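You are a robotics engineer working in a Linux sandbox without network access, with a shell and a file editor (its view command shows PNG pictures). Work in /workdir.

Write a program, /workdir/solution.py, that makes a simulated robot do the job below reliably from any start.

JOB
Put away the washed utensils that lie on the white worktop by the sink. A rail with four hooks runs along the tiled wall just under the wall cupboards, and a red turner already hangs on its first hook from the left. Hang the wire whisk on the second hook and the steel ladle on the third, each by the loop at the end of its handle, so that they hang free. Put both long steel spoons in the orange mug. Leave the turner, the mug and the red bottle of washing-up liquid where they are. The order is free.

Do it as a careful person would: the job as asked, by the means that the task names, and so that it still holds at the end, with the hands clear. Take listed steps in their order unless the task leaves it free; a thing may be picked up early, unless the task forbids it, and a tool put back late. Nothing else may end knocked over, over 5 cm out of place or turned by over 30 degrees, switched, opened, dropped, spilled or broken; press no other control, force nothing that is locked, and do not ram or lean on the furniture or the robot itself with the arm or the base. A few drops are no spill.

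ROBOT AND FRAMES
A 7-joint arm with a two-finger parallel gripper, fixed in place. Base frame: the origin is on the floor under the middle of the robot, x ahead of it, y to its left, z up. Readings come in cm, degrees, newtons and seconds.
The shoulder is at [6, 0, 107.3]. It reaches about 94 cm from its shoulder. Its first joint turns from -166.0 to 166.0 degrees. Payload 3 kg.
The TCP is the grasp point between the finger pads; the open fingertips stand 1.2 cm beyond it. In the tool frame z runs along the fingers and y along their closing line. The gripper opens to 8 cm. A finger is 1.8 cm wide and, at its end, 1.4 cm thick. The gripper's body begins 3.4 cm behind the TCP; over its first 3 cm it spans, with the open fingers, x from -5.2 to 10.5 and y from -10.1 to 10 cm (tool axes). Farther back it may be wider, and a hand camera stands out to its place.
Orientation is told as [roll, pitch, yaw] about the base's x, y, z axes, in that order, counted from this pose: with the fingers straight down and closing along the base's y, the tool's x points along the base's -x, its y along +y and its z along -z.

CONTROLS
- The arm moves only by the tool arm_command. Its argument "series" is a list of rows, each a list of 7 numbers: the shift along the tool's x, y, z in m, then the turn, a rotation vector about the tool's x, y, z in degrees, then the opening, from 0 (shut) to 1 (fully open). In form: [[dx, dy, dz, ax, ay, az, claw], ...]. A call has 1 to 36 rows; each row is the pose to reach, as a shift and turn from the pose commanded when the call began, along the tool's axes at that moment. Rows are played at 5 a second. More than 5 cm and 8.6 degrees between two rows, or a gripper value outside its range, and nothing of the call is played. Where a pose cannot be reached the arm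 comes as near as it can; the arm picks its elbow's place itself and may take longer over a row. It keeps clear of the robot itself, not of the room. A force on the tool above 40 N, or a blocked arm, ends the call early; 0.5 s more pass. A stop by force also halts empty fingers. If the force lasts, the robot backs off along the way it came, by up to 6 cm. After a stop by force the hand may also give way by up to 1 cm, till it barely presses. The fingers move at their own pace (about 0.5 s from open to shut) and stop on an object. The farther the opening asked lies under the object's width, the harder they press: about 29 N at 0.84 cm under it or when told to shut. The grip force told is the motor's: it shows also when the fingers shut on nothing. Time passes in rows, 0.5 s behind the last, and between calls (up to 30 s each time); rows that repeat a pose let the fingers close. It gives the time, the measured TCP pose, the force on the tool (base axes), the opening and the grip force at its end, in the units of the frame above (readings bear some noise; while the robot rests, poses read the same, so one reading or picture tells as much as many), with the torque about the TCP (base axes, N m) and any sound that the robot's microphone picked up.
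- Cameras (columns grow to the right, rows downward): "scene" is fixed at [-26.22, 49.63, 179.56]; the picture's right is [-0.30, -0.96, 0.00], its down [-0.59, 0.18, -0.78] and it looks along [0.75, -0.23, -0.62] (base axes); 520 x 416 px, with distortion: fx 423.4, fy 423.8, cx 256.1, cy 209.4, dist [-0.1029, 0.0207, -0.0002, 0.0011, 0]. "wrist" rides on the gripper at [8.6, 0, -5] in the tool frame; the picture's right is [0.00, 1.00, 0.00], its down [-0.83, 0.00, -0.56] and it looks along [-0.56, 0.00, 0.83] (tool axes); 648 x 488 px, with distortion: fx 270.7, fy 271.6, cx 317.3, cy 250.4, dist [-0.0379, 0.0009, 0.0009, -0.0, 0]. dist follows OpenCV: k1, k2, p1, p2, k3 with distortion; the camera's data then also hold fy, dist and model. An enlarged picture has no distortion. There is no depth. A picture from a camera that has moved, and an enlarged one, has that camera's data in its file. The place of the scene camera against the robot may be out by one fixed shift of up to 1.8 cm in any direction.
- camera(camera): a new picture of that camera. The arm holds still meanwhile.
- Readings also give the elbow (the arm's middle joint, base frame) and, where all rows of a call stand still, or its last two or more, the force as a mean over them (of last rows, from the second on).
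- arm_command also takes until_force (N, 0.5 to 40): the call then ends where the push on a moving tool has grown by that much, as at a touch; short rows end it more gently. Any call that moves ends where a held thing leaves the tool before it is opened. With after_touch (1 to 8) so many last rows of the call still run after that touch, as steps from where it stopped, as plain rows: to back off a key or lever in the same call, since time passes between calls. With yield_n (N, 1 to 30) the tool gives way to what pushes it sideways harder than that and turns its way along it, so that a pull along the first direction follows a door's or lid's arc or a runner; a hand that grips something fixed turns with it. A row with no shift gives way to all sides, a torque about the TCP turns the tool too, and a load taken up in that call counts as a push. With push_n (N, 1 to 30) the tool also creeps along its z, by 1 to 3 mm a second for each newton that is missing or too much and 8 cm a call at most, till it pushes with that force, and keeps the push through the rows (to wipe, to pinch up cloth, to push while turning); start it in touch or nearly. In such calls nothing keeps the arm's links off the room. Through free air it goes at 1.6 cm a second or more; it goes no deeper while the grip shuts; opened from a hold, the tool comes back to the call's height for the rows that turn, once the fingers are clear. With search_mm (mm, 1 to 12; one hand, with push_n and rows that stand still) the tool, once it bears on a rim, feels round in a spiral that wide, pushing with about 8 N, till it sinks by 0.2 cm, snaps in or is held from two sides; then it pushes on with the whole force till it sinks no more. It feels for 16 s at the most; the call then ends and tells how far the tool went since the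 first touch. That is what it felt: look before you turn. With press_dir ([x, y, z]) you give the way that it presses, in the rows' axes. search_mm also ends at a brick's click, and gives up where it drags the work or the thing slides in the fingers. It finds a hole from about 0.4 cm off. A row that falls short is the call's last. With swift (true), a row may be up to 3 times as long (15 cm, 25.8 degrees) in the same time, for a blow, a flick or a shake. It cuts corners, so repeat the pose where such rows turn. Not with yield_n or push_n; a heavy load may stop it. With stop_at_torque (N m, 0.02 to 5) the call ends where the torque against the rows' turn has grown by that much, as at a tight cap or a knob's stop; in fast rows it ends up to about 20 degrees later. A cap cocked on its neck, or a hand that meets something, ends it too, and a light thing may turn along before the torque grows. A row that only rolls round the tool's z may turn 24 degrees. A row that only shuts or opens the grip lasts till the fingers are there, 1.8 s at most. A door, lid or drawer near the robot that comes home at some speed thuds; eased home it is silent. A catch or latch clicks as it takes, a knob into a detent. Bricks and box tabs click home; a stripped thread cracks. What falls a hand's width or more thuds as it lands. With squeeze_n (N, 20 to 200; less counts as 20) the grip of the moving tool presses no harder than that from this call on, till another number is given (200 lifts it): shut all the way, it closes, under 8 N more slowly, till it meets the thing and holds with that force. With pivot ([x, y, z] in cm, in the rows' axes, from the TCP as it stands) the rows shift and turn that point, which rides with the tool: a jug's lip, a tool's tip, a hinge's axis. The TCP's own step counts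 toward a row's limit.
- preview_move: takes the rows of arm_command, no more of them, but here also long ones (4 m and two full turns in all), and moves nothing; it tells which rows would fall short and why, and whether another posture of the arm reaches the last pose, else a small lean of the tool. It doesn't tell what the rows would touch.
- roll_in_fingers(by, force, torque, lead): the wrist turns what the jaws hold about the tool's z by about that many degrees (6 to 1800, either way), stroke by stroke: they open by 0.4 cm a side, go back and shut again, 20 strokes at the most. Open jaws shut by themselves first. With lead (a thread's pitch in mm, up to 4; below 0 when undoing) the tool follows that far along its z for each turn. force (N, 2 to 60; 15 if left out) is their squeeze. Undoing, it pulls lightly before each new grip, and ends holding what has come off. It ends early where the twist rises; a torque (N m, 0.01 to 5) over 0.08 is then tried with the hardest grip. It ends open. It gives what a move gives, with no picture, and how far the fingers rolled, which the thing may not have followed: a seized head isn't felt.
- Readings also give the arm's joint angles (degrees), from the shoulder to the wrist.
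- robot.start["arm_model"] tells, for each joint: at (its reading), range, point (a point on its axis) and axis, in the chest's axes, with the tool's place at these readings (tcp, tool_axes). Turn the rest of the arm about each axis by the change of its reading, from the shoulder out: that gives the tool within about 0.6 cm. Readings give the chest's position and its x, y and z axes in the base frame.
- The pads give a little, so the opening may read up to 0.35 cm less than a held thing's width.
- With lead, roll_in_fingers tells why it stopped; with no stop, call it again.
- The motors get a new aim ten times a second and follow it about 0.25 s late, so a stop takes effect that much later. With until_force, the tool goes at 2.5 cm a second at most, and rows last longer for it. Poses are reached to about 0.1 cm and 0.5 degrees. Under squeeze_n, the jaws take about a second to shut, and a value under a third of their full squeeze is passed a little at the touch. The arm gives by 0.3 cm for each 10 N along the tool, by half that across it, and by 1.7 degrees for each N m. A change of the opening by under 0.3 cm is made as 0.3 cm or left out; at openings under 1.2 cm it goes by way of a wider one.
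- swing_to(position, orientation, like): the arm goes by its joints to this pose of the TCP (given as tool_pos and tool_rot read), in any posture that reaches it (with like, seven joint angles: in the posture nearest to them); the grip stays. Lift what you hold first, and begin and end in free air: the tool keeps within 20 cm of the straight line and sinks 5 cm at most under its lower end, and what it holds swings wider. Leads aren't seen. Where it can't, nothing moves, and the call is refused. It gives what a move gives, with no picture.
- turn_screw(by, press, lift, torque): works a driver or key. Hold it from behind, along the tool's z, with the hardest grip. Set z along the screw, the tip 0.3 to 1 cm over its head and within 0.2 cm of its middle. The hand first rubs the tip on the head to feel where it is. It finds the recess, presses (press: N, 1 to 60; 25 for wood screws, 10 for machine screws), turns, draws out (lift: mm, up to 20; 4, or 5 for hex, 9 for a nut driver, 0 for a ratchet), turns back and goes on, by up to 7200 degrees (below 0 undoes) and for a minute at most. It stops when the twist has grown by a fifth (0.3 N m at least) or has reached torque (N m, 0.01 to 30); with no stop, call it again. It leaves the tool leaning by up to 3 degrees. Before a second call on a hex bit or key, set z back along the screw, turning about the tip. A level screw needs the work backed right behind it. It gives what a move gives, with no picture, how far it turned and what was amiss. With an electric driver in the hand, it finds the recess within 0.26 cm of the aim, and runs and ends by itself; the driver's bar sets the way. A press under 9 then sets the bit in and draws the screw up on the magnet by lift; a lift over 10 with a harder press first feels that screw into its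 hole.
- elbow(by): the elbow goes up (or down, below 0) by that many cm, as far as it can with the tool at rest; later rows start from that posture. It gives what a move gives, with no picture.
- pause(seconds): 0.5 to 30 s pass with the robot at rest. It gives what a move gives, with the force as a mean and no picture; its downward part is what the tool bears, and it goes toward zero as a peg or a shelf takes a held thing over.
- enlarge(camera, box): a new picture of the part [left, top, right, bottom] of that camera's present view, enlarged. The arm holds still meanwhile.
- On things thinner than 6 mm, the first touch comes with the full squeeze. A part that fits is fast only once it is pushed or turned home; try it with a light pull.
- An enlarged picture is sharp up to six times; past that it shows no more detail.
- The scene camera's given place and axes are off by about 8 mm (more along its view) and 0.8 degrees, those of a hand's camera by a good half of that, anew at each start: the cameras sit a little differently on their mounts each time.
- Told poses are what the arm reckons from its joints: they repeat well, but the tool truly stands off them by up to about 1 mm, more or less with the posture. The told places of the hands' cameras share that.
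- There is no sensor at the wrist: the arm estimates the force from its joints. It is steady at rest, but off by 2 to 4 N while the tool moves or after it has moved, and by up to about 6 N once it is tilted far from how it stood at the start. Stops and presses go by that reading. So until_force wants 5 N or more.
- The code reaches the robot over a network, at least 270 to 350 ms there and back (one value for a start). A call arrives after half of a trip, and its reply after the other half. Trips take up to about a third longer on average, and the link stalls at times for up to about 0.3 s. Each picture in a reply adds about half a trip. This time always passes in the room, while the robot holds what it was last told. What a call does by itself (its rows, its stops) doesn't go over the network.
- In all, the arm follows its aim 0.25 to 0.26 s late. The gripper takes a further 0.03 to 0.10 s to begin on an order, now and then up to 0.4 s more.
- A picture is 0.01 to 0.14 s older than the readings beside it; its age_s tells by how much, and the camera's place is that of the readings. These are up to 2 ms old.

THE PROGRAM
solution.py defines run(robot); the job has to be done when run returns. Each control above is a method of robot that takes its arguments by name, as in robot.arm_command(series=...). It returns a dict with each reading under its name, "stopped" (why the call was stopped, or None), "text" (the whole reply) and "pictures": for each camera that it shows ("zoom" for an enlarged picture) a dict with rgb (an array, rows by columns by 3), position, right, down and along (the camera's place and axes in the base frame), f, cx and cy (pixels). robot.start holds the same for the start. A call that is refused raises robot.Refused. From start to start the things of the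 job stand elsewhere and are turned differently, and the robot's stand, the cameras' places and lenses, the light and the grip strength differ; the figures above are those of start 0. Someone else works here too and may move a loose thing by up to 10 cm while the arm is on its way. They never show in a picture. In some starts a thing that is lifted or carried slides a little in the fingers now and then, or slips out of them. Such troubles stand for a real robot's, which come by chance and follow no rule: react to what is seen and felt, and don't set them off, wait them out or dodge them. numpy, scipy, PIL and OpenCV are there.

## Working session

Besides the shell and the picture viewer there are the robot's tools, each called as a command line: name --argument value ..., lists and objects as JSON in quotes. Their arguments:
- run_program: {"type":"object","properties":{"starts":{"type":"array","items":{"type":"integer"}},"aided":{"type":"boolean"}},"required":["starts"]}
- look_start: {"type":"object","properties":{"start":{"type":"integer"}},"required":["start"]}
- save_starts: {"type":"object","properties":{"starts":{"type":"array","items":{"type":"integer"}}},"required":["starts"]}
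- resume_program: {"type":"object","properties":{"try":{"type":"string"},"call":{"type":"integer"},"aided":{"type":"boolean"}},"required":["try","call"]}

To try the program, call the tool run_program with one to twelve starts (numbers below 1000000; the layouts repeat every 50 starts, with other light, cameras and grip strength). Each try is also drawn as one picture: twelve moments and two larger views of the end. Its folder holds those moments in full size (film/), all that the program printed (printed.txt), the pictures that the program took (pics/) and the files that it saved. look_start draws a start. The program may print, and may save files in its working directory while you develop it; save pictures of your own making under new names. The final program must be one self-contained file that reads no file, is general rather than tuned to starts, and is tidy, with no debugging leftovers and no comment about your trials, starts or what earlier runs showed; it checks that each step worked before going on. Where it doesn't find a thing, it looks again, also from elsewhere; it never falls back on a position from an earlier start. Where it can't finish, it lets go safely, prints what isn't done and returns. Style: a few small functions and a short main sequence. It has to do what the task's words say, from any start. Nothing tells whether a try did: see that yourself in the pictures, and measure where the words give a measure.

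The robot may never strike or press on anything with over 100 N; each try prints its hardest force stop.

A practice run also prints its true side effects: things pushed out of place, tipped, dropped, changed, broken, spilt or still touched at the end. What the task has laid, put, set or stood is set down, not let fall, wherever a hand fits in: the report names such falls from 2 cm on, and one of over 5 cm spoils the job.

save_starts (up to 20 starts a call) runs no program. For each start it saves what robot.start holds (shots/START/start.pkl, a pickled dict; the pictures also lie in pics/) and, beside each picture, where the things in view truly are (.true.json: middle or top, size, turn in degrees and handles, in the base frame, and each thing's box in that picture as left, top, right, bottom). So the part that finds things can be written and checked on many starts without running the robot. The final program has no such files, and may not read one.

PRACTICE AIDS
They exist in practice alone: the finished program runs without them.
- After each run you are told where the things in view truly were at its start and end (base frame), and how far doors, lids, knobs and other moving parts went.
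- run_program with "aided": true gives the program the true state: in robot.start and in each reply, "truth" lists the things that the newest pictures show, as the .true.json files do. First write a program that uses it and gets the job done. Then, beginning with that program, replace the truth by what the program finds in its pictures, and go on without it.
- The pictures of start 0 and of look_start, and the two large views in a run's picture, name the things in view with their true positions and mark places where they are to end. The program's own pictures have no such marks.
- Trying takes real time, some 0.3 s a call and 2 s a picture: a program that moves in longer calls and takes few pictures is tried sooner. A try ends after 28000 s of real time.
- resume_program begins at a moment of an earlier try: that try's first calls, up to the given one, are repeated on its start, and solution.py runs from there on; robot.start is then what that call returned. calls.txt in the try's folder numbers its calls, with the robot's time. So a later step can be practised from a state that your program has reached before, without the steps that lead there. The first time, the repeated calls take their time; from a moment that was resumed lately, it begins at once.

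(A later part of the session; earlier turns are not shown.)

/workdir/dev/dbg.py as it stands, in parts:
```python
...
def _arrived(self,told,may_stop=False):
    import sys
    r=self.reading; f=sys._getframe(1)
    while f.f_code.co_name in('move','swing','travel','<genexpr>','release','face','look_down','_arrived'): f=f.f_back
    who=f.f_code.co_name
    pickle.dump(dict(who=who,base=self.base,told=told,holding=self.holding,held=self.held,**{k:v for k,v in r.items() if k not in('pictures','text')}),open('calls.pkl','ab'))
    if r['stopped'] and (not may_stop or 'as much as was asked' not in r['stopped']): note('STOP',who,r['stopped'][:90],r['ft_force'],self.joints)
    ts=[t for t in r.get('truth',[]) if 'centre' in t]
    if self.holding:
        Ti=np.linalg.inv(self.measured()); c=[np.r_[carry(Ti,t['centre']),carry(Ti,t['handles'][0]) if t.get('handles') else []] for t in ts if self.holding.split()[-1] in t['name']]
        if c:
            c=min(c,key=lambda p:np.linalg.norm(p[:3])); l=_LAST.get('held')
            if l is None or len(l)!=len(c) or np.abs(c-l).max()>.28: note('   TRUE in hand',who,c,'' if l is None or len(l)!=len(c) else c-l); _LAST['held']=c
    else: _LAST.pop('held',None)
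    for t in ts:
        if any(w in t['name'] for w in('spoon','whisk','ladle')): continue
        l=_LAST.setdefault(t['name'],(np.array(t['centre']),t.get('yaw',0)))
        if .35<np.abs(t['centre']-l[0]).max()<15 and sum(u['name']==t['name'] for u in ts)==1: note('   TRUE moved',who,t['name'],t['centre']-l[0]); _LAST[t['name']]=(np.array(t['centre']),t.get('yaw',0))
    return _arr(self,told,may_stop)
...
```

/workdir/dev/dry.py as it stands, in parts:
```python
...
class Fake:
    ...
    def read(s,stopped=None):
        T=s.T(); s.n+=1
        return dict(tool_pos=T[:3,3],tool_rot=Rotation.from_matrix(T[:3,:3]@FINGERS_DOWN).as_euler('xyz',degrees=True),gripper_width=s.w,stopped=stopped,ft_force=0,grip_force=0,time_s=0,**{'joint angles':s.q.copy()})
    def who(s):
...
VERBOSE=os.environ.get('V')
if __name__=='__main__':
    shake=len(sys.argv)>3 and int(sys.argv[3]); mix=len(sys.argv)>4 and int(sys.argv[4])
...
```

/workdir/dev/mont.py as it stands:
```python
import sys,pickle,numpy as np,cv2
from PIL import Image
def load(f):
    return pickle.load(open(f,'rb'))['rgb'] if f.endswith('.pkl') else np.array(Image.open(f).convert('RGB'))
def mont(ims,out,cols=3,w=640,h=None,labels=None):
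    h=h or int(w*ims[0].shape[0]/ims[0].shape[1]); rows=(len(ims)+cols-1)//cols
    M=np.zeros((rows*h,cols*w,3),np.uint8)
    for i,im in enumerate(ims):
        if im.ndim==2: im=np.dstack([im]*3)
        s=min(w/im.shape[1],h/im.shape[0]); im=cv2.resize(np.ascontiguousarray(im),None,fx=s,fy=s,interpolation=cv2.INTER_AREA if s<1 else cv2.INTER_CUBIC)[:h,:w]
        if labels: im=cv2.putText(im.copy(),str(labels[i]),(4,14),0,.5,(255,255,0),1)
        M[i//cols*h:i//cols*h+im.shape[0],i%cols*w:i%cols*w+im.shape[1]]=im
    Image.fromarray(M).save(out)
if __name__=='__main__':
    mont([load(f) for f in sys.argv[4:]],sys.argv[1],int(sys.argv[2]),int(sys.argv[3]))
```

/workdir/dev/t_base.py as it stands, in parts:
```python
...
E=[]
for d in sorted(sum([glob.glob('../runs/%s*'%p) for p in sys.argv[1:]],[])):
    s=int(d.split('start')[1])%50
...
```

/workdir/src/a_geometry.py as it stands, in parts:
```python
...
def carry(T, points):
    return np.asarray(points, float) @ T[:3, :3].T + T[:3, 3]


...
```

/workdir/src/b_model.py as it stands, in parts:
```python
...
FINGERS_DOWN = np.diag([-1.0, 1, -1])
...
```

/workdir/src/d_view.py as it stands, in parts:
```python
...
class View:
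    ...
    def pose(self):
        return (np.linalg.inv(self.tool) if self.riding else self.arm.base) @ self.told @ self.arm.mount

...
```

View /workdir/runs/031_start55/film.png

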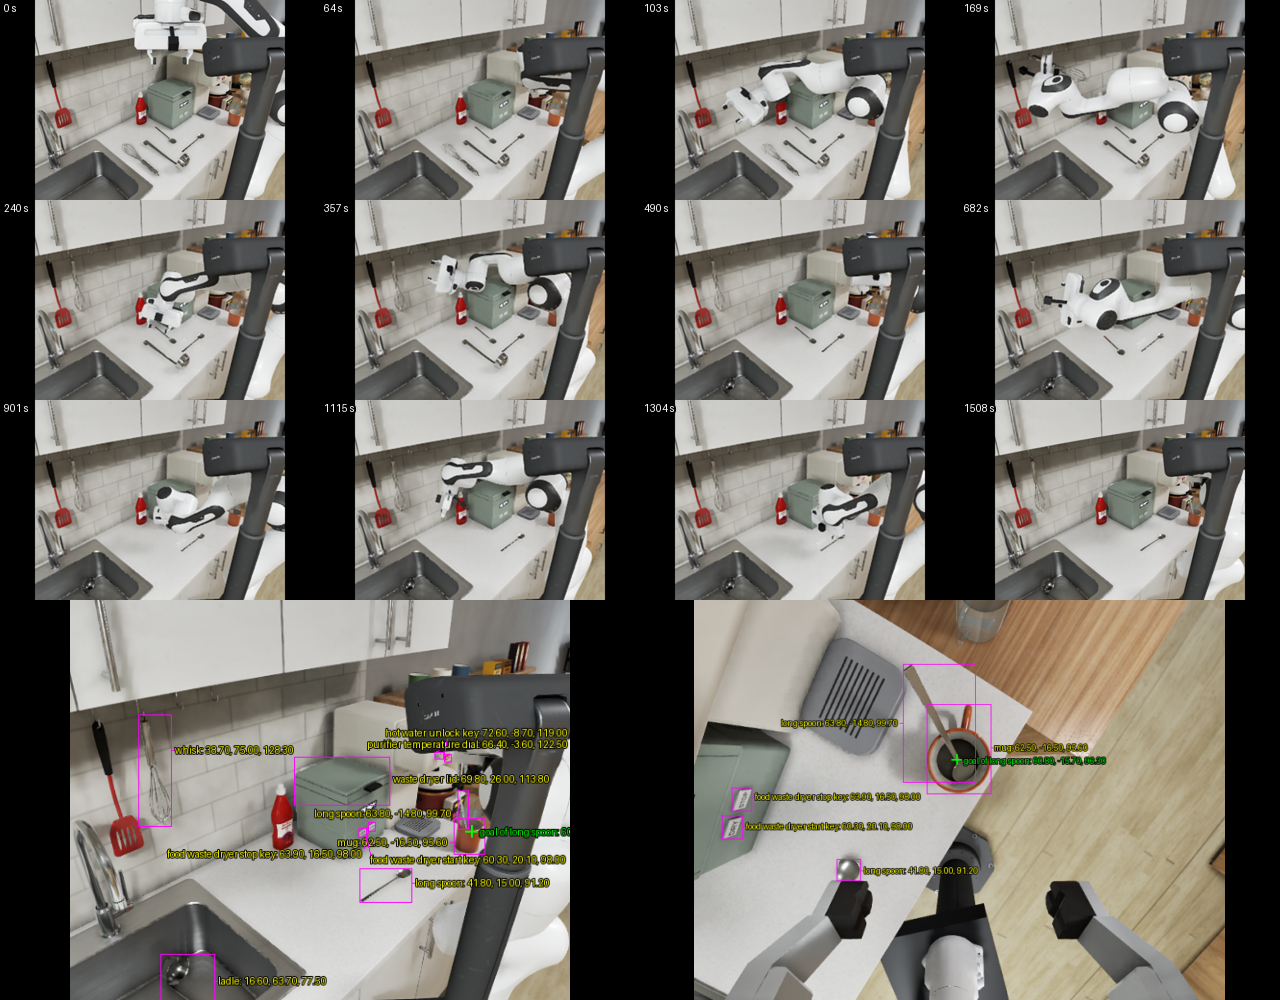

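```bash
cd /workdir/dev; cat > t_calls.py <<'E'
from env import *
def calls(d):
    C=[]
    with open(glob.glob('../runs/'+d.replace('_','_start'))[0]+'/calls.pkl','rb') as f:
        while True:
            try: C.append(pickle.load(f))
            except EOFError: return C
def toolof(c): return pose(c['tool_pos'],Rotation.from_euler('xyz',c['tool_rot'],degrees=True).as_matrix()@FINGERS_DOWN)
if __name__=='__main__':
  d,t0,t1,nm=sys.argv[1],float(sys.argv[2]),float(sys.argv[3]),sys.argv[4]
  np.set_printoptions(precision=1)
  for c in calls(d):
    if t0<=c['time_s']<=t1:
        T=toolof(c); K=c['base']@T; Ti=np.linalg.inv(T)
        ts=[np.r_[carry(Ti,t['centre']),carry(Ti,t['handles'][0]) if t.get('handles') else []] for t in c.get('truth',[]) if nm in t['name'] and 'centre' in t]
        print(c['time_s'],c['who'],'at',K[:3,3],'up',K[2,:3],'w %.2f'%c['gripper_width'],c['grip_force'],c['ft_force'],np.array2string(min(ts,key=lambda p:np.linalg.norm(p[:3])),precision=2) if ts else '',(c['stopped'] or '')[:50])
E
python t_calls.py 031_55 245 256 ladle; echo; python t_calls.py 031_55 378 404 ladle; echo;  python t_calls.py 031_72 372 382 ladle; echo; python t_calls.py 031_72 502 512 ladle; echo; python t_calls.py 031_72 762 800 ladle
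```

```text
245.2 close_on at [-39.1 -24.1  96.2] up [ 0.1 -0.  -1. ] w 2.98 0.1 [1.9, -1.0, 2.0] [ 2.49 -0.13  0.98  7.87  0.12  4.19] 
247.4 close_on at [-38.5 -23.8  96.2] up [ 0.1 -0.  -1. ] w 2.98 0.0 [2.1, -1.6, -0.9] [1.83 0.04 0.93 7.21 0.15 4.15] 
249.9 close_on at [-38.1 -23.8  92.3] up [ 0.1 -0.  -1. ] w 2.96 0.0 [-0.7, -3.2, 2.6] [ 1.86  0.09 -2.93  7.25  0.19  0.28] 
251.7 close_on at [-38.1 -23.8  92.3] up [ 0.1 -0.  -1. ] w 1.22 37.4 [1.7, -3.3, 2.7] [ 1.85 -0.19 -2.93  7.24 -0.09  0.28] 
253.3 pick at [-38.1 -23.8  94.2] up [ 0.1  0.  -1. ] w 1.21 36.6 [1.8, -3.9, -1.3] [ 1.57 -0.22 -2.94  7.21 -0.05 -0.19] 
254.8 pick at [-38.1 -23.8  99.8] up [ 0.1  0.  -1. ] w 0.00 28.7 [0.1, -0.7, -0.5] [ 2.22 -0.03  4.66  7.45  0.07  7.87] stopped in row 4: the held thing left the tool; th

378.4 close_on at [-39.4 -24.6  96.1] up [ 0.1  0.  -1. ] w 3.01 0.0 [2.9, -1.6, 0.1] [ 3.82 -0.3   1.08  9.07 -0.22  4.28] 
380.9 close_on at [-39.1 -24.6  92.3] up [ 0.1  0.  -1. ] w 3.01 0.0 [-2.0, -4.3, 5.1] [ 3.87 -0.31 -2.73  9.12 -0.24  0.46] 
382.6 close_on at [-39.1 -24.6  92.3] up [ 0.1  0.  -1. ] w 1.12 37.1 [0.2, -2.5, 5.3] [ 3.8  -0.25 -2.74  9.12 -0.1   0.44] 
384.1 pick at [-39.1 -24.6  94.2] up [ 0.1  0.  -1. ] w 1.12 36.8 [0.6, -2.0, -0.5] [ 3.87 -0.23 -2.69  9.2  -0.08  0.41] 
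386.4 pick at [-39.1 -24.6 105.2] up [ 0.1  0.  -1. ] w 1.12 37.2 [-1.1, -2.5, -2.1] [ 3.78 -0.24 -2.66  9.11 -0.09  0.44] 
389.4 thread_ladle at [-37.8 -23.  106. ] up [ 0.  -0.1 -1. ] w 1.12 36.9 [0.2, -0.8, -1.2] [ 3.83 -0.23 -2.72  9.18 -0.02  0.36] 
390.9 thread_ladle at [-36.4 -21.4 106.9] up [-0.1 -0.2 -1. ] w 1.12 37.2 [2.2, -1.1, -2.0] [ 3.71 -0.18 -2.77  9.23 -0.06  0.1 ] 
392.4 thread_ladle at [-34.9 -19.9 107.9] up [-0.2 -0.2 -1. ] w 1.12 36.8 [1.0, -2.1, -0.1] [ 3.72 -0.18 -2.78  9.26 -0.03  0.03] 
394.0 thread_ladle at [-33.4 -18.2 109. ] up [-0.4 -0.1 -0.9] w 1.12 37.3 [1.2, -2.2, -2.4] [ 3.7  -0.2  -2.71  9.23 -0.09  0.02] 
395.5 thread_ladle at [-31.7 -16.6 110.3] up [-0.5  0.  -0.9] w 1.12 37.1 [1.4, -1.6, -0.5] [ 3.63 -0.15 -2.76  9.24 -0.11  0.07] 
397.1 thread_ladle at [-30.  -15.  111.6] up [-0.5  0.2 -0.8] w 1.12 37.1 [1.1, -1.7, 0.1] [ 3.7  -0.16 -2.7   9.27 -0.08  0.05] 
398.5 thread_ladle at [-28.2 -13.7 113.1] up [-0.5  0.4 -0.7] w 1.10 36.7 [1.8, -0.9, 2.8] [ 3.72 -0.2  -2.71  9.24 -0.03  0.02] 
400.0 thread_ladle at [-26.4 -12.3 114.7] up [-0.4  0.6 -0.7] w 1.10 37.0 [1.1, 0.6, -1.4] [ 3.75 -0.14 -2.77  9.21  0.    0.08] 
401.8 thread_ladle at [-24.4 -11.1 116.5] up [-0.2  0.8 -0.6] w 0.00 28.3 [1.4, -1.3, 0.8] [  6.36 -17.85  36.46  12.33 -17.82  38.12] the held thing left the tool; the commanded pose i
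403.2 free_hand at [-24.4 -11.1 116.5] up [-0.2  0.8 -0.6] w 0.00 28.3 [1.4, -1.4, 0.9] [  5.9  -19.85  38.12  11.91 -19.6   39.72] 

372.5 close_on at [-37.6 -20.5  96.1] up [ 0.1  0.  -1. ] w 3.00 0.1 [-0.9, 1.0, -0.4] [ 3.57 -0.5   1.05  8.87 -0.27  4.26] 
375.2 close_on at [-37.3 -20.5  92.3] up [ 0.1  0.  -1. ] w 3.00 0.1 [0.2, -0.3, 0.6] [ 3.71 -0.49 -2.72  9.01 -0.26  0.49] stopped in row 6: the force on the tool passed its
376.9 close_on at [-37.3 -20.5  92.3] up [ 0.1  0.  -1. ] w 1.12 43.7 [-0.1, -0.4, 0.6] [ 3.61 -0.14 -2.76  8.99  0.02  0.46] 
378.4 pick at [-37.3 -20.4  94.4] up [ 0.1  0.  -1. ] w 1.12 44.0 [0.2, 1.1, -0.3] [ 3.6  -0.13 -2.69  8.98  0.02  0.44] 
379.6 pick at [-37.3 -20.5  98.6] up [ 0.1  0.  -1. ] w 0.00 33.7 [0.0, -0.8, 0.4] [ 3.52 -0.07  3.58  8.89  0.09  6.81] stopped in row 3: the held thing left the tool; th
380.9 free_hand at [-37.3 -20.5  98.6] up [ 0.1  0.  -1. ] w 0.00 33.7 [-0.3, -0.5, 0.1] [ 3.52 -0.07  3.53  8.89  0.08  6.75] 

503.3 close_on at [-37.7 -21.1  96.1] up [ 0.1  0.  -1. ] w 2.90 0.0 [-1.7, -1.0, 0.6] [ 4.14 -0.77  1.13  9.51 -0.66  4.36] 
505.8 close_on at [-37.4 -21.1  92.3] up [ 0.1  0.  -1. ] w 2.90 0.0 [0.4, -2.7, 7.1] [ 4.15 -0.82 -2.69  9.52 -0.72  0.53] 
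507.5 close_on at [-37.3 -21.1  92.3] up [ 0.1  0.  -1. ] w 1.09 44.1 [-0.4, -3.0, 6.6] [ 4.14 -0.13 -2.71  9.51 -0.02  0.52] 
508.9 pick at [-37.3 -21.1  94.1] up [ 0.1  0.  -1. ] w 1.09 43.6 [-1.0, -0.4, -1.7] [ 4.15 -0.13 -2.67  9.45  0.05  0.46] 
510.4 pick at [-37.4 -21.1  99.3] up [ 0.1  0.  -1. ] w 0.00 32.9 [0.4, -0.9, -0.2] [3.94 0.04 4.34 9.23 0.08 7.58] stopped in row 3: the held thing left the tool; th
511.6 free_hand at [-37.4 -21.1  99.3] up [ 0.1  0.  -1. ] w 0.00 32.4 [0.4, -0.9, 0.1] [3.94 0.05 4.31 9.24 0.08 7.53] 

762.4 close_on at [-36.5 -21.3  96.1] up [ 0.1 -0.  -1. ] w 3.00 0.0 [-0.2, -1.3, 1.7] [ 3.38 -0.2   1.02  8.7  -0.1   4.22] 
764.4 close_on at [-36.8 -21.5  96.1] up [ 0.1 -0.  -1. ] w 3.00 0.2 [0.8, 0.0, 0.4] [ 3.63 -0.31  1.07  8.94 -0.11  4.27] 
767.1 close_on at [-36.4 -21.6  92.3] up [ 0.1 -0.  -1. ] w 3.00 0.1 [-0.3, 0.4, 1.4] [ 3.61 -0.45 -2.78  8.93 -0.26  0.41] stopped in row 6: the force on the tool passed its
768.8 close_on at [-36.4 -21.6  92.3] up [ 0.1 -0.  -1. ] w 1.12 43.9 [-0.5, 0.5, 1.3] [ 3.59 -0.16 -2.79  8.9   0.04  0.41] 
770.3 pick at [-36.4 -21.6  94.3] up [ 0.1 -0.  -1. ] w 1.12 44.2 [-0.1, -0.1, -0.1] [ 3.58 -0.15 -2.76  8.97 -0.02  0.45] 
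772.4 pick at [-36.4 -21.6 105.4] up [ 0.1 -0.  -1. ] w 1.12 43.7 [0.7, 0.3, -0.9] [ 3.63 -0.11 -2.73  9.02  0.01  0.38] 
775.1 thread_ladle at [-35.2 -20.1 106. ] up [ 0.  -0.1 -1. ] w 1.12 44.0 [-0.6, 1.1, -1.2] [ 3.57 -0.17 -2.76  8.97  0.03  0.41] 
776.6 thread_ladle at [-33.9 -18.7 106.9] up [-0.1 -0.2 -1. ] w 1.12 44.0 [-1.2, 0.5, -1.2] [ 3.61 -0.2  -2.77  9.    0.04  0.4 ] 
778.0 thread_ladle at [-32.5 -17.3 107.8] up [-0.2 -0.2 -1. ] w 1.12 44.1 [-0.2, 0.3, -0.9] [ 3.62 -0.12 -2.72  8.92 -0.05  0.41] 
779.4 thread_ladle at [-31.1 -15.7 108.9] up [-0.4 -0.1 -0.9] w 1.12 43.9 [-0.7, 0.6, -1.4] [ 3.57 -0.13 -2.76  8.99  0.    0.36] 
780.9 thread_ladle at [-29.7 -14.3 109.9] up [-0.5  0.  -0.9] w 1.12 43.7 [-0.1, 0.9, -1.0] [ 3.63 -0.14 -2.76  8.92 -0.01  0.42] 
782.4 thread_ladle at [-28.1 -13.  111.3] up [-0.5  0.2 -0.8] w 1.12 43.9 [-0.5, 2.2, 0.2] [ 3.66 -0.21 -2.76  8.99 -0.05  0.38] 
783.9 thread_ladle at [-26.5 -11.7 112.7] up [-0.5  0.5 -0.8] w 1.12 44.4 [-0.5, 1.9, -0.3] [ 3.62 -0.21 -2.76  8.97 -0.02  0.36] 
785.4 thread_ladle at [-24.9 -10.7 114.3] up [-0.3  0.6 -0.7] w 1.12 44.0 [-0.3, 1.3, 0.3] [ 3.62 -0.17 -2.71  8.93 -0.06  0.44] 
786.9 thread_ladle at [-23.2  -9.7 116.1] up [-0.1  0.8 -0.6] w 1.12 44.2 [0.8, 2.8, 0.5] [ 3.63 -0.18 -2.78  8.96 -0.03  0.39] 
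788.4 thread_ladle at [-21.4  -9.  118. ] up [ 0.1  0.9 -0.5] w 1.12 44.2 [0.8, 3.1, -1.0] [ 3.58 -0.18 -2.71  8.88 -0.05  0.39] 
789.9 thread_ladle at [-19.7  -8.4 119.9] up [ 0.4  0.8 -0.4] w 1.12 43.8 [-0.6, 2.2, 0.3] [ 3.6  -0.17 -2.79  8.93 -0.09  0.37] 
791.4 thread_ladle at [-17.9  -8.2 122. ] up [ 0.7  0.7 -0.3] w 1.12 43.9 [0.7, 3.0, -0.3] [ 3.6  -0.2  -2.8   8.95  0.02  0.38] 
792.9 thread_ladle at [-16.2  -8.1 124.1] up [ 0.9  0.5 -0.2] w 1.12 44.2 [-0.4, 3.3, -0.6] [ 3.64 -0.18 -2.76  8.97 -0.02  0.43] 
794.4 thread_ladle at [-14.4  -8.4 126.2] up [ 1.   0.2 -0.1] w 1.12 44.4 [0.1, 4.4, -1.2] [ 3.63 -0.13 -2.71  8.93 -0.03  0.35] 
795.8 thread_ladle at [-12.8  -9.  128.4] up [ 1.  -0.1  0. ] w 1.12 44.1 [1.2, 1.8, 0.5] [ 3.62 -0.13 -2.74  8.95 -0.03  0.4 ] 
797.3 thread_ladle at [-11.3  -9.8 130.4] up [ 0.9 -0.3  0.1] w 1.12 44.3 [0.3, 2.6, -0.2] [ 3.55 -0.2  -2.74  8.96 -0.04  0.35] 
```

```bash
cd /workdir; grep -B3 -A4 "grip 1\.[0-3]" runs/031_start{64,68,72,73,76}/log.txt | grep -v "close ladle" | cut -c10-170; grep -h "grip 1\.[0-3]" runs/02[1-6]*/log.txt
```

```text
start64/log.txt-[247/386] STOP close_on stopped in row 6: the force on the tool passed its limit at 40 N (the readings are from af [1.0, -0.9, 0.3] [  57.5  -10.
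start64/log.txt-[247/386] down [-0.06 -0.02 -0.16 -0.1  -0.    0.02] [1.0, -0.9, 0.3] stopped in row 6: the force on the tool passed its limit at 40 N (the readi
start64/log.txt:[248/389] grip 1.18 39.10
start64/log.txt-[250/392]    TRUE in hand pick [ 2.88 -0.2  -2.78  8.27 -0.09  0.34] 
start64/log.txt-[252/397] held ladle 1.28 [-0.    0.11 -0.01  0.   -1.24  0.17] 1.18 25
start64/log.txt-[252/398] plan 0 [array([ 83., -62.,  48.]), array([ 83., -62.,  48.])] [46.11 20.08 10.69 88.02 99.08 77.62 90.11]
start64/log.txt-[276/444] held ladle 0.80 [ 0.    0.01 -0.18  0.    0.73 -0.32] 1.18 26

start68/log.txt-[420/608] down [-0.03  0.04 -0.14 -0.2  -0.1  -0.03] [2.2, -0.8, 5.8] None
start68/log.txt:[422/610] grip 1.19 20.60
start68/log.txt-[423/612]    TRUE in hand pick [ 1.63 -0.12 -3.04  7.45 -0.11 -0.9 ] 
start68/log.txt-[425/616]    TRUE in hand pick [ 0.28 -0.02 -3.04  6.5  -0.01 -2.96] [-1.34  0.09  0.01 -0.95  0.1  -2.07]
start68/log.txt-[425/617] held ladle 0.05 [-0.    0.13  0.06  0.   -0.18  0.06] 1.19 39
start68/log.txt-[425/617] FAILED the ladle has shifted in the fingers

start68/log.txt-[552/790] STOP close_on stopped in row 6: the force on the tool passed its limit at 40 N (the readings are from af [-2.2, -0.4, 0.7] [   2.7   31
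start68/log.txt-[552/790] down [-0.   -0.02 -0.14 -0.01 -0.2   0.13] [-2.2, -0.4, 0.7] stopped in row 6: the force on the tool passed its limit at 40 N (the read
start68/log.txt:[554/793] grip 1.16 21.10
start68/log.txt-[555/796]    TRUE in hand pick [ 3.46 -0.01 -2.73  8.8  -0.02  0.37] 
start68/log.txt-[557/801] held ladle 1.09 [-0.   -0.02 -0.25 -0.    0.17 -0.6 ] 1.16 49
start68/log.txt-[557/803] plan 21 [array([-88., -59., -20.]), array([-77., -68., -18.])] [  75.41   30.25   24.52   74.35 -119.3    83.98 -118.13]
start68/log.txt-[568/824] held ladle 1.04 [-0.   -0.02 -0.29 -0.   -1.01  0.26] 1.16 50

start72/log.txt-[375/592] STOP close_on stopped in row 6: the force on the tool passed its limit at 40 N (the readings are from af [0.2, -0.3, 0.6] [  61.8  -10.
start72/log.txt-[375/592] down [-0.07 -0.05 -0.2  -0.    0.1   0.04] [0.2, -0.3, 0.6] stopped in row 6: the force on the tool passed its limit at 40 N (the readi
start72/log.txt:[377/595] grip 1.12 43.70
start72/log.txt-[378/597]    TRUE in hand pick [ 3.6  -0.13 -2.69  8.98  0.02  0.44] 
start72/log.txt-[380/600] STOP pick stopped in row 3: the held thing left the tool; the commanded pose is now the measured one [0.0, -0.8, 0.4] [  61.7  -19.2   
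start72/log.txt-[380/600]    TRUE in hand pick [ 3.52 -0.07  3.58  8.89  0.09  6.81] [-0.09  0.06  6.27 -0.1   0.07  6.37]
start72/log.txt-[380/600] FAILED the arm stopped: stopped in row 3: the held thing left the tool; the commanded pose is now the measured one

start72/log.txt-[506/793] down [-0.01  0.09 -0.17 -0.02  0.2   0.16] [0.4, -2.7, 7.1] None
start72/log.txt:[508/796] grip 1.09 44.10
start72/log.txt-[509/799]    TRUE in hand pick [ 4.15 -0.13 -2.67  9.45  0.05  0.46] 
start72/log.txt-[510/801] STOP pick stopped in row 3: the held thing left the tool; the commanded pose is now the measured one [0.4, -0.9, -0.2] [  47.2  -20.7  
start72/log.txt-[510/801]    TRUE in hand pick [3.94 0.04 4.34 9.23 0.08 7.58] [-0.21  0.17  7.01 -0.22  0.03  7.11]
start72/log.txt-[510/801] FAILED the arm stopped: stopped in row 3: the held thing left the tool; the commanded pose is now the measured one

start72/log.txt-[767/1177] STOP close_on stopped in row 6: the force on the tool passed its limit at 40 N (the readings are from af [-0.3, 0.4, 1.4] [  31.4   -9
start72/log.txt-[767/1177] down [-0.02  0.07 -0.15  0.19 -0.1   0.14] [-0.3, 0.4, 1.4] stopped in row 6: the force on the tool passed its limit at 40 N (the read
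start72/log.txt:[769/1179] grip 1.12 43.90
start72/log.txt-[770/1182]    TRUE in hand pick [ 3.58 -0.15 -2.76  8.97 -0.02  0.45] 
start72/log.txt-[772/1187] held ladle 1.23 [ 0.   -0.15 -0.21  0.   -1.46  0.17] 1.12 64
start72/log.txt-[772/1187] plan 0 [array([ 83., -62.,  48.]), array([ 83., -62.,  48.])] [30.88 18.94 16.2  90.03 93.89 87.22 91.52]
start72/log.txt-[797/1229] held ladle 0.76 [ 0.    0.   -0.18 -0.    0.71  0.15] 1.12 65

start73/log.txt-[247/387] down [ 0.   -0.03 -0.13 -0.01 -0.    0.13] [-1.1, 0.3, 1.0] None
start73/log.txt:[249/389] grip 1.22 39.80
start73/log.txt-[250/392]    TRUE in hand pick [ 1.6  -0.07 -2.96  6.91  0.02  0.16] 
start73/log.txt-[252/397] held ladle 1.15 [ 0.   -0.11  0.09  0.    0.62 -0.39] 1.22 24
start73/log.txt-[252/398] plan 0 [array([ 83., -62.,  48.]), array([ 83., -62.,  48.])] [ 51.04  20.78 -20.48  88.13 103.63 104.2   94.17]
start73/log.txt-[261/411]    TRUE in hand thread_ladle [ 1.52 -0.14 -3.04  7.06  0.04 -0.32] [-0.08 -0.07 -0.08  0.15  0.03 -0.48]

start76/log.txt-[416/642] down [ 0.04  0.02 -0.19  0.01 -0.1  -0.06] [2.4, -1.0, 1.0] None
start76/log.txt:[418/646] grip 1.12 34.20
start76/log.txt-[419/648]    TRUE in hand pick [ 4.02 -0.21 -2.71  9.36 -0.15  0.4 ] 
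start76/log.txt-[421/653] held ladle 1.19 [ 0.   -0.09 -0.13  0.    0.74  0.44] 1.12 37
start76/log.txt-[421/653] plan 2 [array([ 87., -66.,  29.]), array([ 70., -74.,  34.])] [ 62.7   29.32  16.45  77.78 100.58  89.1  105.07]
start76/log.txt-[450/706] held ladle 0.77 [-0.    0.35 -0.11 -0.    0.98 -0.67] 1.12 38
[277/383] grip 1.15 44.60
[273/362] grip 1.11 33.80
[246/327] grip 1.21 31.00
[246/335] grip 1.20 32.00
[140/194] grip 1.15 44.10
[108/146] grip 1.20 34.10
[110/143] grip 1.12 39.20
[118/199] grip 1.14 29.00
[242/360] grip 1.18 35.40
[120/210] grip 1.18 37.00
[109/185] grip 1.20 42.10
[108/197] grip 1.14 21.70
[855/1474] grip 1.12 39.30
```

```bash
cd /workdir; for s in 76 68; do echo == $s; cut -c1-170 runs/031_start$s/log.txt | grep -v "spot mug"; done
```

```text
== 76
[0/6] kitchen 0.76 [-0.19 86.26  0.    0.    0.   89.91]
[18/42] spot ladle 0.53 [-20.59 -21.94] -0.01
[18/50] spot first spoon 0.89 [-49.4  -50.98] -86.73
[18/59] spot second spoon 0.85 [-41.29 -33.52] 90.11
[18/72] spot whisk 0.65 [-19.88 -11.52] -3.55
[91/143] hook whisk 0.70 [ -0.09  -0.31 142.57] [5, 6]
[104/156] close whisk 0.93 [-0.21  0.14 -0.01 -0.02 -0.    0.27] 7
[116/170] close whisk 0.61 [-0.05 -0.   -0.   -0.07 -0.    0.97] 9
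[116/173] loop 0.64 [-20.06 -11.45  92.17] 17.62 [8, 10]
[141/204] close whisk 0.79 [  0.05  -0.15  -0.15 -17.59   0.06  -0.47] 11
[144/208] close whisk 0.11 [  0.23  -0.23   0.09 -17.53  -0.19  -1.22] 12
[144/208] FAILED the whisk is no longer where it was seen
[171/257] spot ladle 0.69 [-20.53 -21.9 ] 1.02
[171/262] spot first spoon 0.91 [-41.41 -33.65] 90.31
[171/266] spot second spoon 0.76 [-49.49 -51.16] -86.70
[171/272] spot whisk 0.66 [-28.12 -14.13] -2.62
[238/357] hook whisk 0.54 [ -0.06  -0.2  142.7 ] [18, 19]
[250/372] close whisk 0.84 [-0.22 -0.06 -0.02  0.01  0.   -0.11] 20
[260/386] close whisk 0.58 [-0.11 -0.   -0.01 -0.04 -0.    0.53] 22
[260/390] loop 0.56 [-28.44 -14.16  92.11] 17.04 [21, 23]
[288/422] close whisk 0.82 [  0.27  -0.17  -0.06 -16.96  -0.23  -1.11] 24
[290/426] close whisk 0.73 [ -0.06  -0.    -0.   -17.05   0.01   0.09] 25
[294/430] down [-0.02  0.01 -0.02  0.12 -0.08 -0.02] [1.0, -0.1, -1.6] None
[296/433] grip 1.94 34.10
[298/436]    TRUE in hand pick [-4.47 -0.05 -2.13  3.02 -0.05  0.95] 
[300/441] held whisk 1.14 [-0.    0.08  0.    0.   -0.   -0.2 ] 1.94 26
[300/441] bar 0.04 0.68
[300/450] plan 93 [array([-99., -34.,  12.]), array([-62., -87.,  -6.])] [ 111.74   14.73  -14.56   91.91 -129.32   68.09 -143.28]
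[321/490] held whisk 0.69 [-0.   -0.08 -0.    0.    0.   -0.4 ] 1.94 27
[321/490] bar -0.08 0.54
[329/509] hook again 0.41 [ 0.05 -0.28 -0.12] [28, 29, 30]
[329/513] held whisk 0.86 [-0.   -0.11 -0.    0.    0.    0.18] 1.94 31
[329/513] bar -0.02 0.42
[335/523] lowered 0 [-1.43  0.06  1.01] [3.3, -1.9, -3.1] None
[337/528] tug [-1.57  0.05  0.88] [2.4, -1.7, -4.5] stopped in row 6: the force on the tool changed by as much as was asked; the commanded pose now lies on the row's line
[343/540] swung [1.4, -3.5, -4.2] None
[348/549]    TRUE in hand hang [-3.05 -4.5  -4.25  3.58 -2.08 -0.18] [ 1.42 -4.44 -2.12  0.56 -2.03 -1.13]
[356/565] hangs whisk 0.77 32
[386/604] hook ladle 0.52 [ -0.13 -10.23 142.62] [33, 34]
[408/633] close ladle 0.71 [-0.57  0.06  0.05 -0.12  0.   -1.3 ] 35
[411/637] close ladle 0.73 [-0.08 -0.12  0.01  0.09  0.    0.95] 36
[416/642] down [ 0.04  0.02 -0.19  0.01 -0.1  -0.06] [2.4, -1.0, 1.0] None
[418/646] grip 1.12 34.20
[419/648]    TRUE in hand pick [ 4.02 -0.21 -2.71  9.36 -0.15  0.4 ] 
[421/653] held ladle 1.19 [ 0.   -0.09 -0.13  0.    0.74  0.44] 1.12 37
[421/653] plan 2 [array([ 87., -66.,  29.]), array([ 70., -74.,  34.])] [ 62.7   29.32  16.45  77.78 100.58  89.1  105.07]
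[450/706] held ladle 0.77 [-0.    0.35 -0.11 -0.    0.98 -0.67] 1.12 38
[460/724] lowered 0 [-0.12  0.96 -0.36] [1.4, -8.7, -4.8] stopped in row 24: the force on the tool changed by as much as was asked; the commanded pose now lies on the row
[460/726] held ladle 0.78 [-0.    0.11 -0.11 -0.   -2.3   0.95] 1.12 39
[464/734] swung [1.5, -6.9, -4.3] None
[469/741]    TRUE in hand hang [ 4.    4.04 -2.57  9.14  1.96  0.22] [-0.02  4.25  0.14 -0.21  2.11 -0.17]
[490/772] hangs ladle 0.65 40
[498/782] close first spoon 0.78 [-0.19  0.06 -0.   -0.01 -0.    0.52] 41
[501/786] close first spoon 0.89 [-0.01  0.11 -0.    0.02  0.   -0.83] 42
[505/790] down [-0.03 -0.   -0.19  0.01 -0.1   0.07] [0.7, 0.1, 3.1] None
[507/792] grip 0.77 34.30
[509/795]    TRUE in hand pick [-5.09  0.05  1.59] 
[511/800] held first spoon 0.76 [ 0.3   0.18  0.12  0.   -3.73  0.17] 0.77 43
[511/800] mug plan (75, 24, -90) 47 [ 90.56  15.42 -61.85 103.22  47.86  49.55 115.62]
[519/817] held first spoon 0.85 [ 0.09 -0.19  0.13 -0.    4.1  -0.23] 0.77 44
[519/820] close mug 0.79 [-0.05 -0.23  0.    0.   -0.    3.19] 45
[530/836] lowered 0.24 [2.1, 0.9, 4.7] None 0.75
[533/840]    TRUE in hand stand_in_mug [-5.96 -2.02  1.54] [-0.87 -2.07 -0.04]
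[557/871] stands 1.13 74.08 [ 0.3  -0.06  0.56 -0.    1.56  0.05] 46
[562/878] close second spoon 0.81 [-0.11  0.04 -0.    0.   -0.   -0.08] 47
[564/882] close second spoon 0.85 [-0.63 -0.02 -0.01 -0.    0.    0.1 ] 48
[568/886] down [ 0.02  0.01 -0.16  0.01 -0.1   0.09] [-0.1, -3.1, 3.2] None
[570/888] grip 0.75 33.90
[572/891]    TRUE in hand pick [-4.73 -0.02  1.5 ] 
[574/896] held second spoon 0.74 [ 0.64 -0.04 -0.08 -0.    1.46  0.25] 0.75 49
[574/896] mug plan (90, 30, -90) 8 [ 49.47  17.64 -23.67  90.21  43.02  61.72 102.24]
[595/932]    TRUE in hand stand_in_mug [-4.59 -0.01  1.86] [0.14 0.02 0.36]
[598/939] held second spoon 1.15 [ 0.17  0.07  0.14 -0.   -3.37 -0.41] 0.75 50
[598/941] close mug 0.71 [-0.33 -0.04  0.    0.   -0.    2.35] 51
[608/955] lowered 3.42 [3.8, -1.1, -1.3] stopped in row 22: the force on the tool changed by as much as was asked; the commanded pose now lies on the row's line, as far a
[612/961] FAILED the second spoon would not go into the mug
[613/963] lay down second spoon [-22.  -26.   91.3   0.    1.2   0. ]
[664/1047] hangs whisk 0.78 52
[681/1070] hangs ladle 0.65 53
[703/1110] spot second spoon 1.00 [-22.02 -26.01] 0.01
[703/1114] spot first spoon 0.00 [-65.54 -15.32] -80.93
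[725/1139] stands 1.14 74.81 [ 0.14 -0.    0.19  0.    1.95 -0.59] 58
[730/1145] close second spoon 0.74 [-0.55 -0.08 -0.01  0.    0.   -0.04] 59
[733/1150] close second spoon 0.80 [-0.92  0.05 -0.02  0.   -0.   -0.21] 60
[737/1155] down [ 0.02 -0.02 -0.2   0.01  0.1   0.13] [1.3, -0.3, 2.4] None
[739/1158] grip 0.73 33.80
[740/1160]    TRUE in hand pick [-4.06  0.    1.53] 
[742/1165] held second spoon 0.72 [ 0.83 -0.02 -0.1  -0.    1.61  0.21] 0.73 61
[742/1165] mug plan (90, 30, -90) 7 [ 52.73  17.98 -27.25  90.25  44.25  62.23 101.71]
[777/1223] held second spoon 0.96 [ 0.23  0.02  0.17  0.   -3.21 -0.34] 0.73 62
[777/1227] close mug 0.80 [ 0.19 -0.23  0.    0.   -0.    1.68] 63
[788/1242] lowered -0.01 [3.0, -0.9, -1.4] None 0.73
[790/1246]    TRUE in hand stand_in_mug [-4.9  -1.06  1.83] [-0.84 -1.07  0.3 ]
[812/1275] stands 1.10 78.46 [-0.18 -0.16  0.04  0.    1.03 -1.72] 64
[828/1296] hangs whisk 0.78 65
[833/1304] hangs ladle 0.66 66
[859/1347] spot first spoon 0.13 [  4.88 -23.41] 90.44
[859/1352] spot second spoon 0.13 [  5.   -23.51] 89.92
[885/1379] stands 1.08 78.25 [-0.19 -0.06  0.13  0.    0.67 -3.11] 72
== 68
[0/3] kitchen 0.52 [ 5.37 91.17  0.    0.    0.   89.67]
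[8/14] kitchen 0.53 [ 5.56 91.86  0.    0.    0.   89.56]
[17/28] kitchen 0.41 [ 5.22 92.52  0.    0.    0.   89.59]
[42/61] kitchen 0.44 [ 4.94 91.42  0.    0.    0.   89.62]
[65/101] spot ladle 0.69 [-22.16 -23.95] 0.23
[65/106] spot first spoon 0.92 [-30.76 -53.1 ] 12.65
[65/111] spot second spoon 0.67 [-51.02 -34.33] -177.74
[65/116] spot whisk 0.54 [-41.03  -8.79] 173.52
[137/186] hook whisk 0.84 [ -0.27   0.16 142.4 ] [8, 9]
[150/201] close whisk 0.74 [-0.01  0.28 -0.   -0.01 -0.    0.1 ] 10
[164/218] close whisk 0.81 [-0.09 -0.57 -0.01 -0.02 -0.    0.22] 12
[164/222] loop 0.56 [-40.82  -8.76  92.36] 16.51 [11, 13]
[174/233] close whisk 0.26 [ -1.28   1.15  -0.83 -16.77   1.09   3.89] 14
[174/233] FAILED the whisk is no longer where it was seen
[194/274] spot ladle 0.73 [-21.73 -24.46] -0.55
[194/280] spot first spoon 0.96 [-30.77 -53.52] 13.06
[194/286] spot second spoon 0.83 [-51.01 -34.71] -178.01
[194/291] spot whisk 0.68 [-32.23 -11.95] 173.28
[269/383] hook whisk 0.62 [ -0.08   0.01 142.54] [20, 21]
[283/399] close whisk 0.64 [ 0.09  0.21  0.01  0.01 -0.   -0.14] 22
[294/414] close whisk 0.79 [-0.55 -0.18 -0.04  0.    0.   -0.01] 24
[294/418] loop 0.50 [-31.93 -12.12  92.19] 17.37 [23, 25]
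[304/428] close whisk 0.67 [  0.32   0.32  -0.3  -17.45  -0.05   1.12] 26
[306/431] close whisk 0.57 [ -0.09  -0.07   0.02 -17.36  -0.02  -0.1 ] 27
[310/435] down [ 0.04  0.02 -0.22 -0.16 -0.11 -0.08] [-1.0, 0.9, 4.3] None
[312/438] grip 1.97 21.00
[314/440]    TRUE in hand pick [-5.65 -0.15 -1.9   1.84 -0.04  1.31] 
[316/445] held whisk 1.25 [-0.    0.26  0.    0.    0.   -0.17] 1.97 28
[316/445] bar -0.08 0.70
[316/447] plan 22 [array([-86., -51.,  16.]), array([-65., -73.,  -2.])] [  80.96   24.27   10.45   72.91 -131.09   40.44 -130.51]
[331/476] held whisk 0.82 [-0.   -0.31 -0.   -0.    0.    0.08] 1.97 29
[331/476] bar 0.02 0.54
[337/491] hook again 0.37 [ 0.4  -0.14 -0.02] [30, 31, 32]
[337/494] held whisk 0.73 [ 0.   -0.04  0.   -0.    0.    0.23] 1.97 33
[337/494] bar -0.04 0.49
[343/503] lowered 0 [-1.38  0.07  0.98] [-1.8, -2.1, 1.1] None
[346/508] tug [-1.73 -0.08  0.78] [-4.7, -1.4, 0.6] stopped in row 8: the force on the tool changed by as much as was asked; the commanded pose now lies on the row's line
[350/517]    TRUE in hand hang [-5.9  -0.09 -1.62  1.78 -0.07  1.1 ] [-0.25  0.06  0.28 -0.06 -0.03 -0.21]
[350/517] swung [-3.0, -0.9, 0.7] None
[355/524]    TRUE in hand hang [-3.79 -5.5  -4.08  2.45 -2.22 -0.12] [ 2.11 -5.41 -2.46  0.67 -2.14 -1.22]
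[364/538] hangs whisk 0.73 34
[395/578] hook ladle 0.64 [  0.    -9.93 142.41] [35, 36]
[413/599] close ladle 0.74 [-0.8  -0.17  0.07  0.04 -0.    0.47] 37
[415/602] close ladle 0.64 [ 0.23  0.17 -0.02 -0.04  0.   -0.45] 38
[420/608] down [-0.03  0.04 -0.14 -0.2  -0.1  -0.03] [2.2, -0.8, 5.8] None
[422/610] grip 1.19 20.60
[423/612]    TRUE in hand pick [ 1.63 -0.12 -3.04  7.45 -0.11 -0.9 ] 
[425/616]    TRUE in hand pick [ 0.28 -0.02 -3.04  6.5  -0.01 -2.96] [-1.34  0.09  0.01 -0.95  0.1  -2.07]
[425/617] held ladle 0.05 [-0.    0.13  0.06  0.   -0.18  0.06] 1.19 39
[425/617] FAILED the ladle has shifted in the fingers
[427/620] lay down ladle [-22.  -26.   92.6   0.   -5.3   0. ]
[433/630]    TRUE in hand lay_down [ 2.27 -0.02 -2.88  7.62 -0.04  0.29] [ 1.99  0.01  0.16  1.12 -0.03  3.25]
[445/645] hangs whisk 0.79 40
[466/683] spot ladle 0.65 [-22.09 -25.95] -0.33
[466/687] spot first spoon 0.78 [-50.92 -34.57] -178.04
[466/691] spot second spoon 0.63 [-31.12 -53.04] 12.51
[522/753] hook ladle 0.75 [ -0.51 -10.6  142.33] [45, 46]
[545/783] close ladle 0.70 [-0.84 -0.39  0.08 -0.14 -0.   -1.47] 47
[547/786] close ladle 0.61 [-0.58  0.11  0.05  0.16  0.    1.72] 48
[552/790] STOP close_on stopped in row 6: the force on the tool passed its limit at 40 N (the readings are from af [-2.2, -0.4, 0.7] [   2.7   31.7   63.6  122.2  -38.3  
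[552/790] down [-0.   -0.02 -0.14 -0.01 -0.2   0.13] [-2.2, -0.4, 0.7] stopped in row 6: the force on the tool passed its limit at 40 N (the readings are from after the s
[554/793] grip 1.16 21.10
[555/796]    TRUE in hand pick [ 3.46 -0.01 -2.73  8.8  -0.02  0.37] 
[557/801] held ladle 1.09 [-0.   -0.02 -0.25 -0.    0.17 -0.6 ] 1.16 49
[557/803] plan 21 [array([-88., -59., -20.]), array([-77., -68., -18.])] [  75.41   30.25   24.52   74.35 -119.3    83.98 -118.13]
[568/824] held ladle 1.04 [-0.   -0.02 -0.29 -0.   -1.01  0.26] 1.16 50
[573/832]    TRUE in hand thread_ladle [ 3.21  0.08 -2.86  8.74 -0.02 -0.11] [-0.25  0.08 -0.13 -0.06 -0.   -0.47]
[579/842]    TRUE in hand thread_ladle [ 3.38  0.06 -2.84  8.81  0.43  0.06] [ 0.17 -0.01  0.02  0.07  0.44  0.17]
[579/842] lowered 0 [-0.09 -0.96 -0.7 ] [-4.4, -2.4, 5.0] stopped in row 24: the force on the tool changed by as much as was asked; the commanded pose now lies on the row
[579/843] held ladle 0.64 [ 0.   -0.12 -0.18  0.   -4.27 -1.7 ] 1.22 51
[582/850] swung [-3.1, -0.6, 2.6] None
[588/859]    TRUE in hand hang [ 3.96 -4.2  -2.87  8.95 -1.66 -0.34] [ 0.58 -4.26 -0.03  0.14 -2.09 -0.41]
[601/877] hangs ladle 0.62 52
[613/892] close first spoon 1.01 [-0.46  0.44 -0.01  0.01 -0.   -0.71] 53
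[616/895] close first spoon 0.88 [-0.75 -0.01 -0.02 -0.   -0.    0.13] 54
[620/900] down [-0.06  0.06 -0.18  0.02  0.    0.19] [-0.2, -0.4, 5.9] None
[621/902] grip 0.75 20.70
[623/905]    TRUE in hand pick [-3.53  0.06  1.47] 
[625/910] held first spoon 0.90 [ 1.37  0.09  0.09  0.    1.42 -0.32] 0.75 55
[625/911] mug plan (240, 24, 30) 0 [  28.18   19.11   10.7    89.73  -32.04   45.77 -128.22]
[632/925] held first spoon 1.06 [ 0.15 -0.03 -0.12  0.   -0.02 -0.25] 0.75 56
[632/928] close mug 1.00 [ 0.1  -0.19  0.    0.   -0.    0.95] 57
[644/943] lowered 0.03 [-2.2, 1.2, 2.4] None 0.75
[646/946]    TRUE in hand stand_in_mug [-4.61  0.61  2.84] [-1.08  0.55  1.36]
[661/963] stands 1.08 -116.85 [0.24 0.17 0.38 0.   2.83 0.78] 58
[661/964] slide second spoon [-4.6   3.86  0.  ] [-12.    -0.     0.98   0.   180.     0.  ] 1
[674/980] close second spoon 0.91 [ 0.25 -0.96  0.01  0.01  0.   -0.62] 59
[686/995] slid [-0.4, 2.2, 5.0] None
[701/1014] close second spoon 0.68 [-1.29  0.12 -0.03 -0.   -0.    0.07] 60
[704/1018] close second spoon 0.74 [ 0.56 -0.12  0.01 -0.    0.    0.04] 61
[708/1022] down [-0.03  0.05 -0.23 -0.2   0.16  0.13] [-2.8, -1.3, 6.8] None
[709/1024] grip 0.78 21.10
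[711/1026]    TRUE in hand pick [-4.85 -0.03  1.58] 
[713/1031] held second spoon 0.85 [-0.14 -0.08 -0.17 -0.    1.95 -0.76] 0.78 62
[713/1032] mug plan (240, 24, 30) 0 [  42.02   19.23   -5.24   89.41  -25.92   45.13 -129.71]
[736/1068] held second spoon 1.04 [ 0.24  0.16  0.06 -0.   -0.75  0.35] 0.78 63
[736/1070] close mug 0.87 [-0.04  0.01  0.    0.   -0.    1.56] 64
[747/1086]    TRUE in hand stand_in_mug [-4.89  0.09  1.1 ] [-0.04  0.12 -0.48]
[747/1086] lowered 0.01 [-3.1, 2.2, 3.0] None 0.78
[749/1089]    TRUE in hand stand_in_mug [-5.85  1.67  2.17] [-0.96  1.58  1.07]
[764/1107] stands 0.99 -118.89 [ 0.08  0.06  0.07 -0.    0.02 -0.57] 65
[793/1142] hangs whisk 0.78 66
[796/1147] hangs ladle 0.68 67
[818/1187] spot first spoon 0.27 [-21.07 -71.88] -0.92
[818/1192] spot second spoon 0.26 [-21.3  -71.98] -1.61
[854/1232] stands 0.51 -120.89 [-0.47 -0.2   0.13 -0.    1.9  -0.55] 73
```

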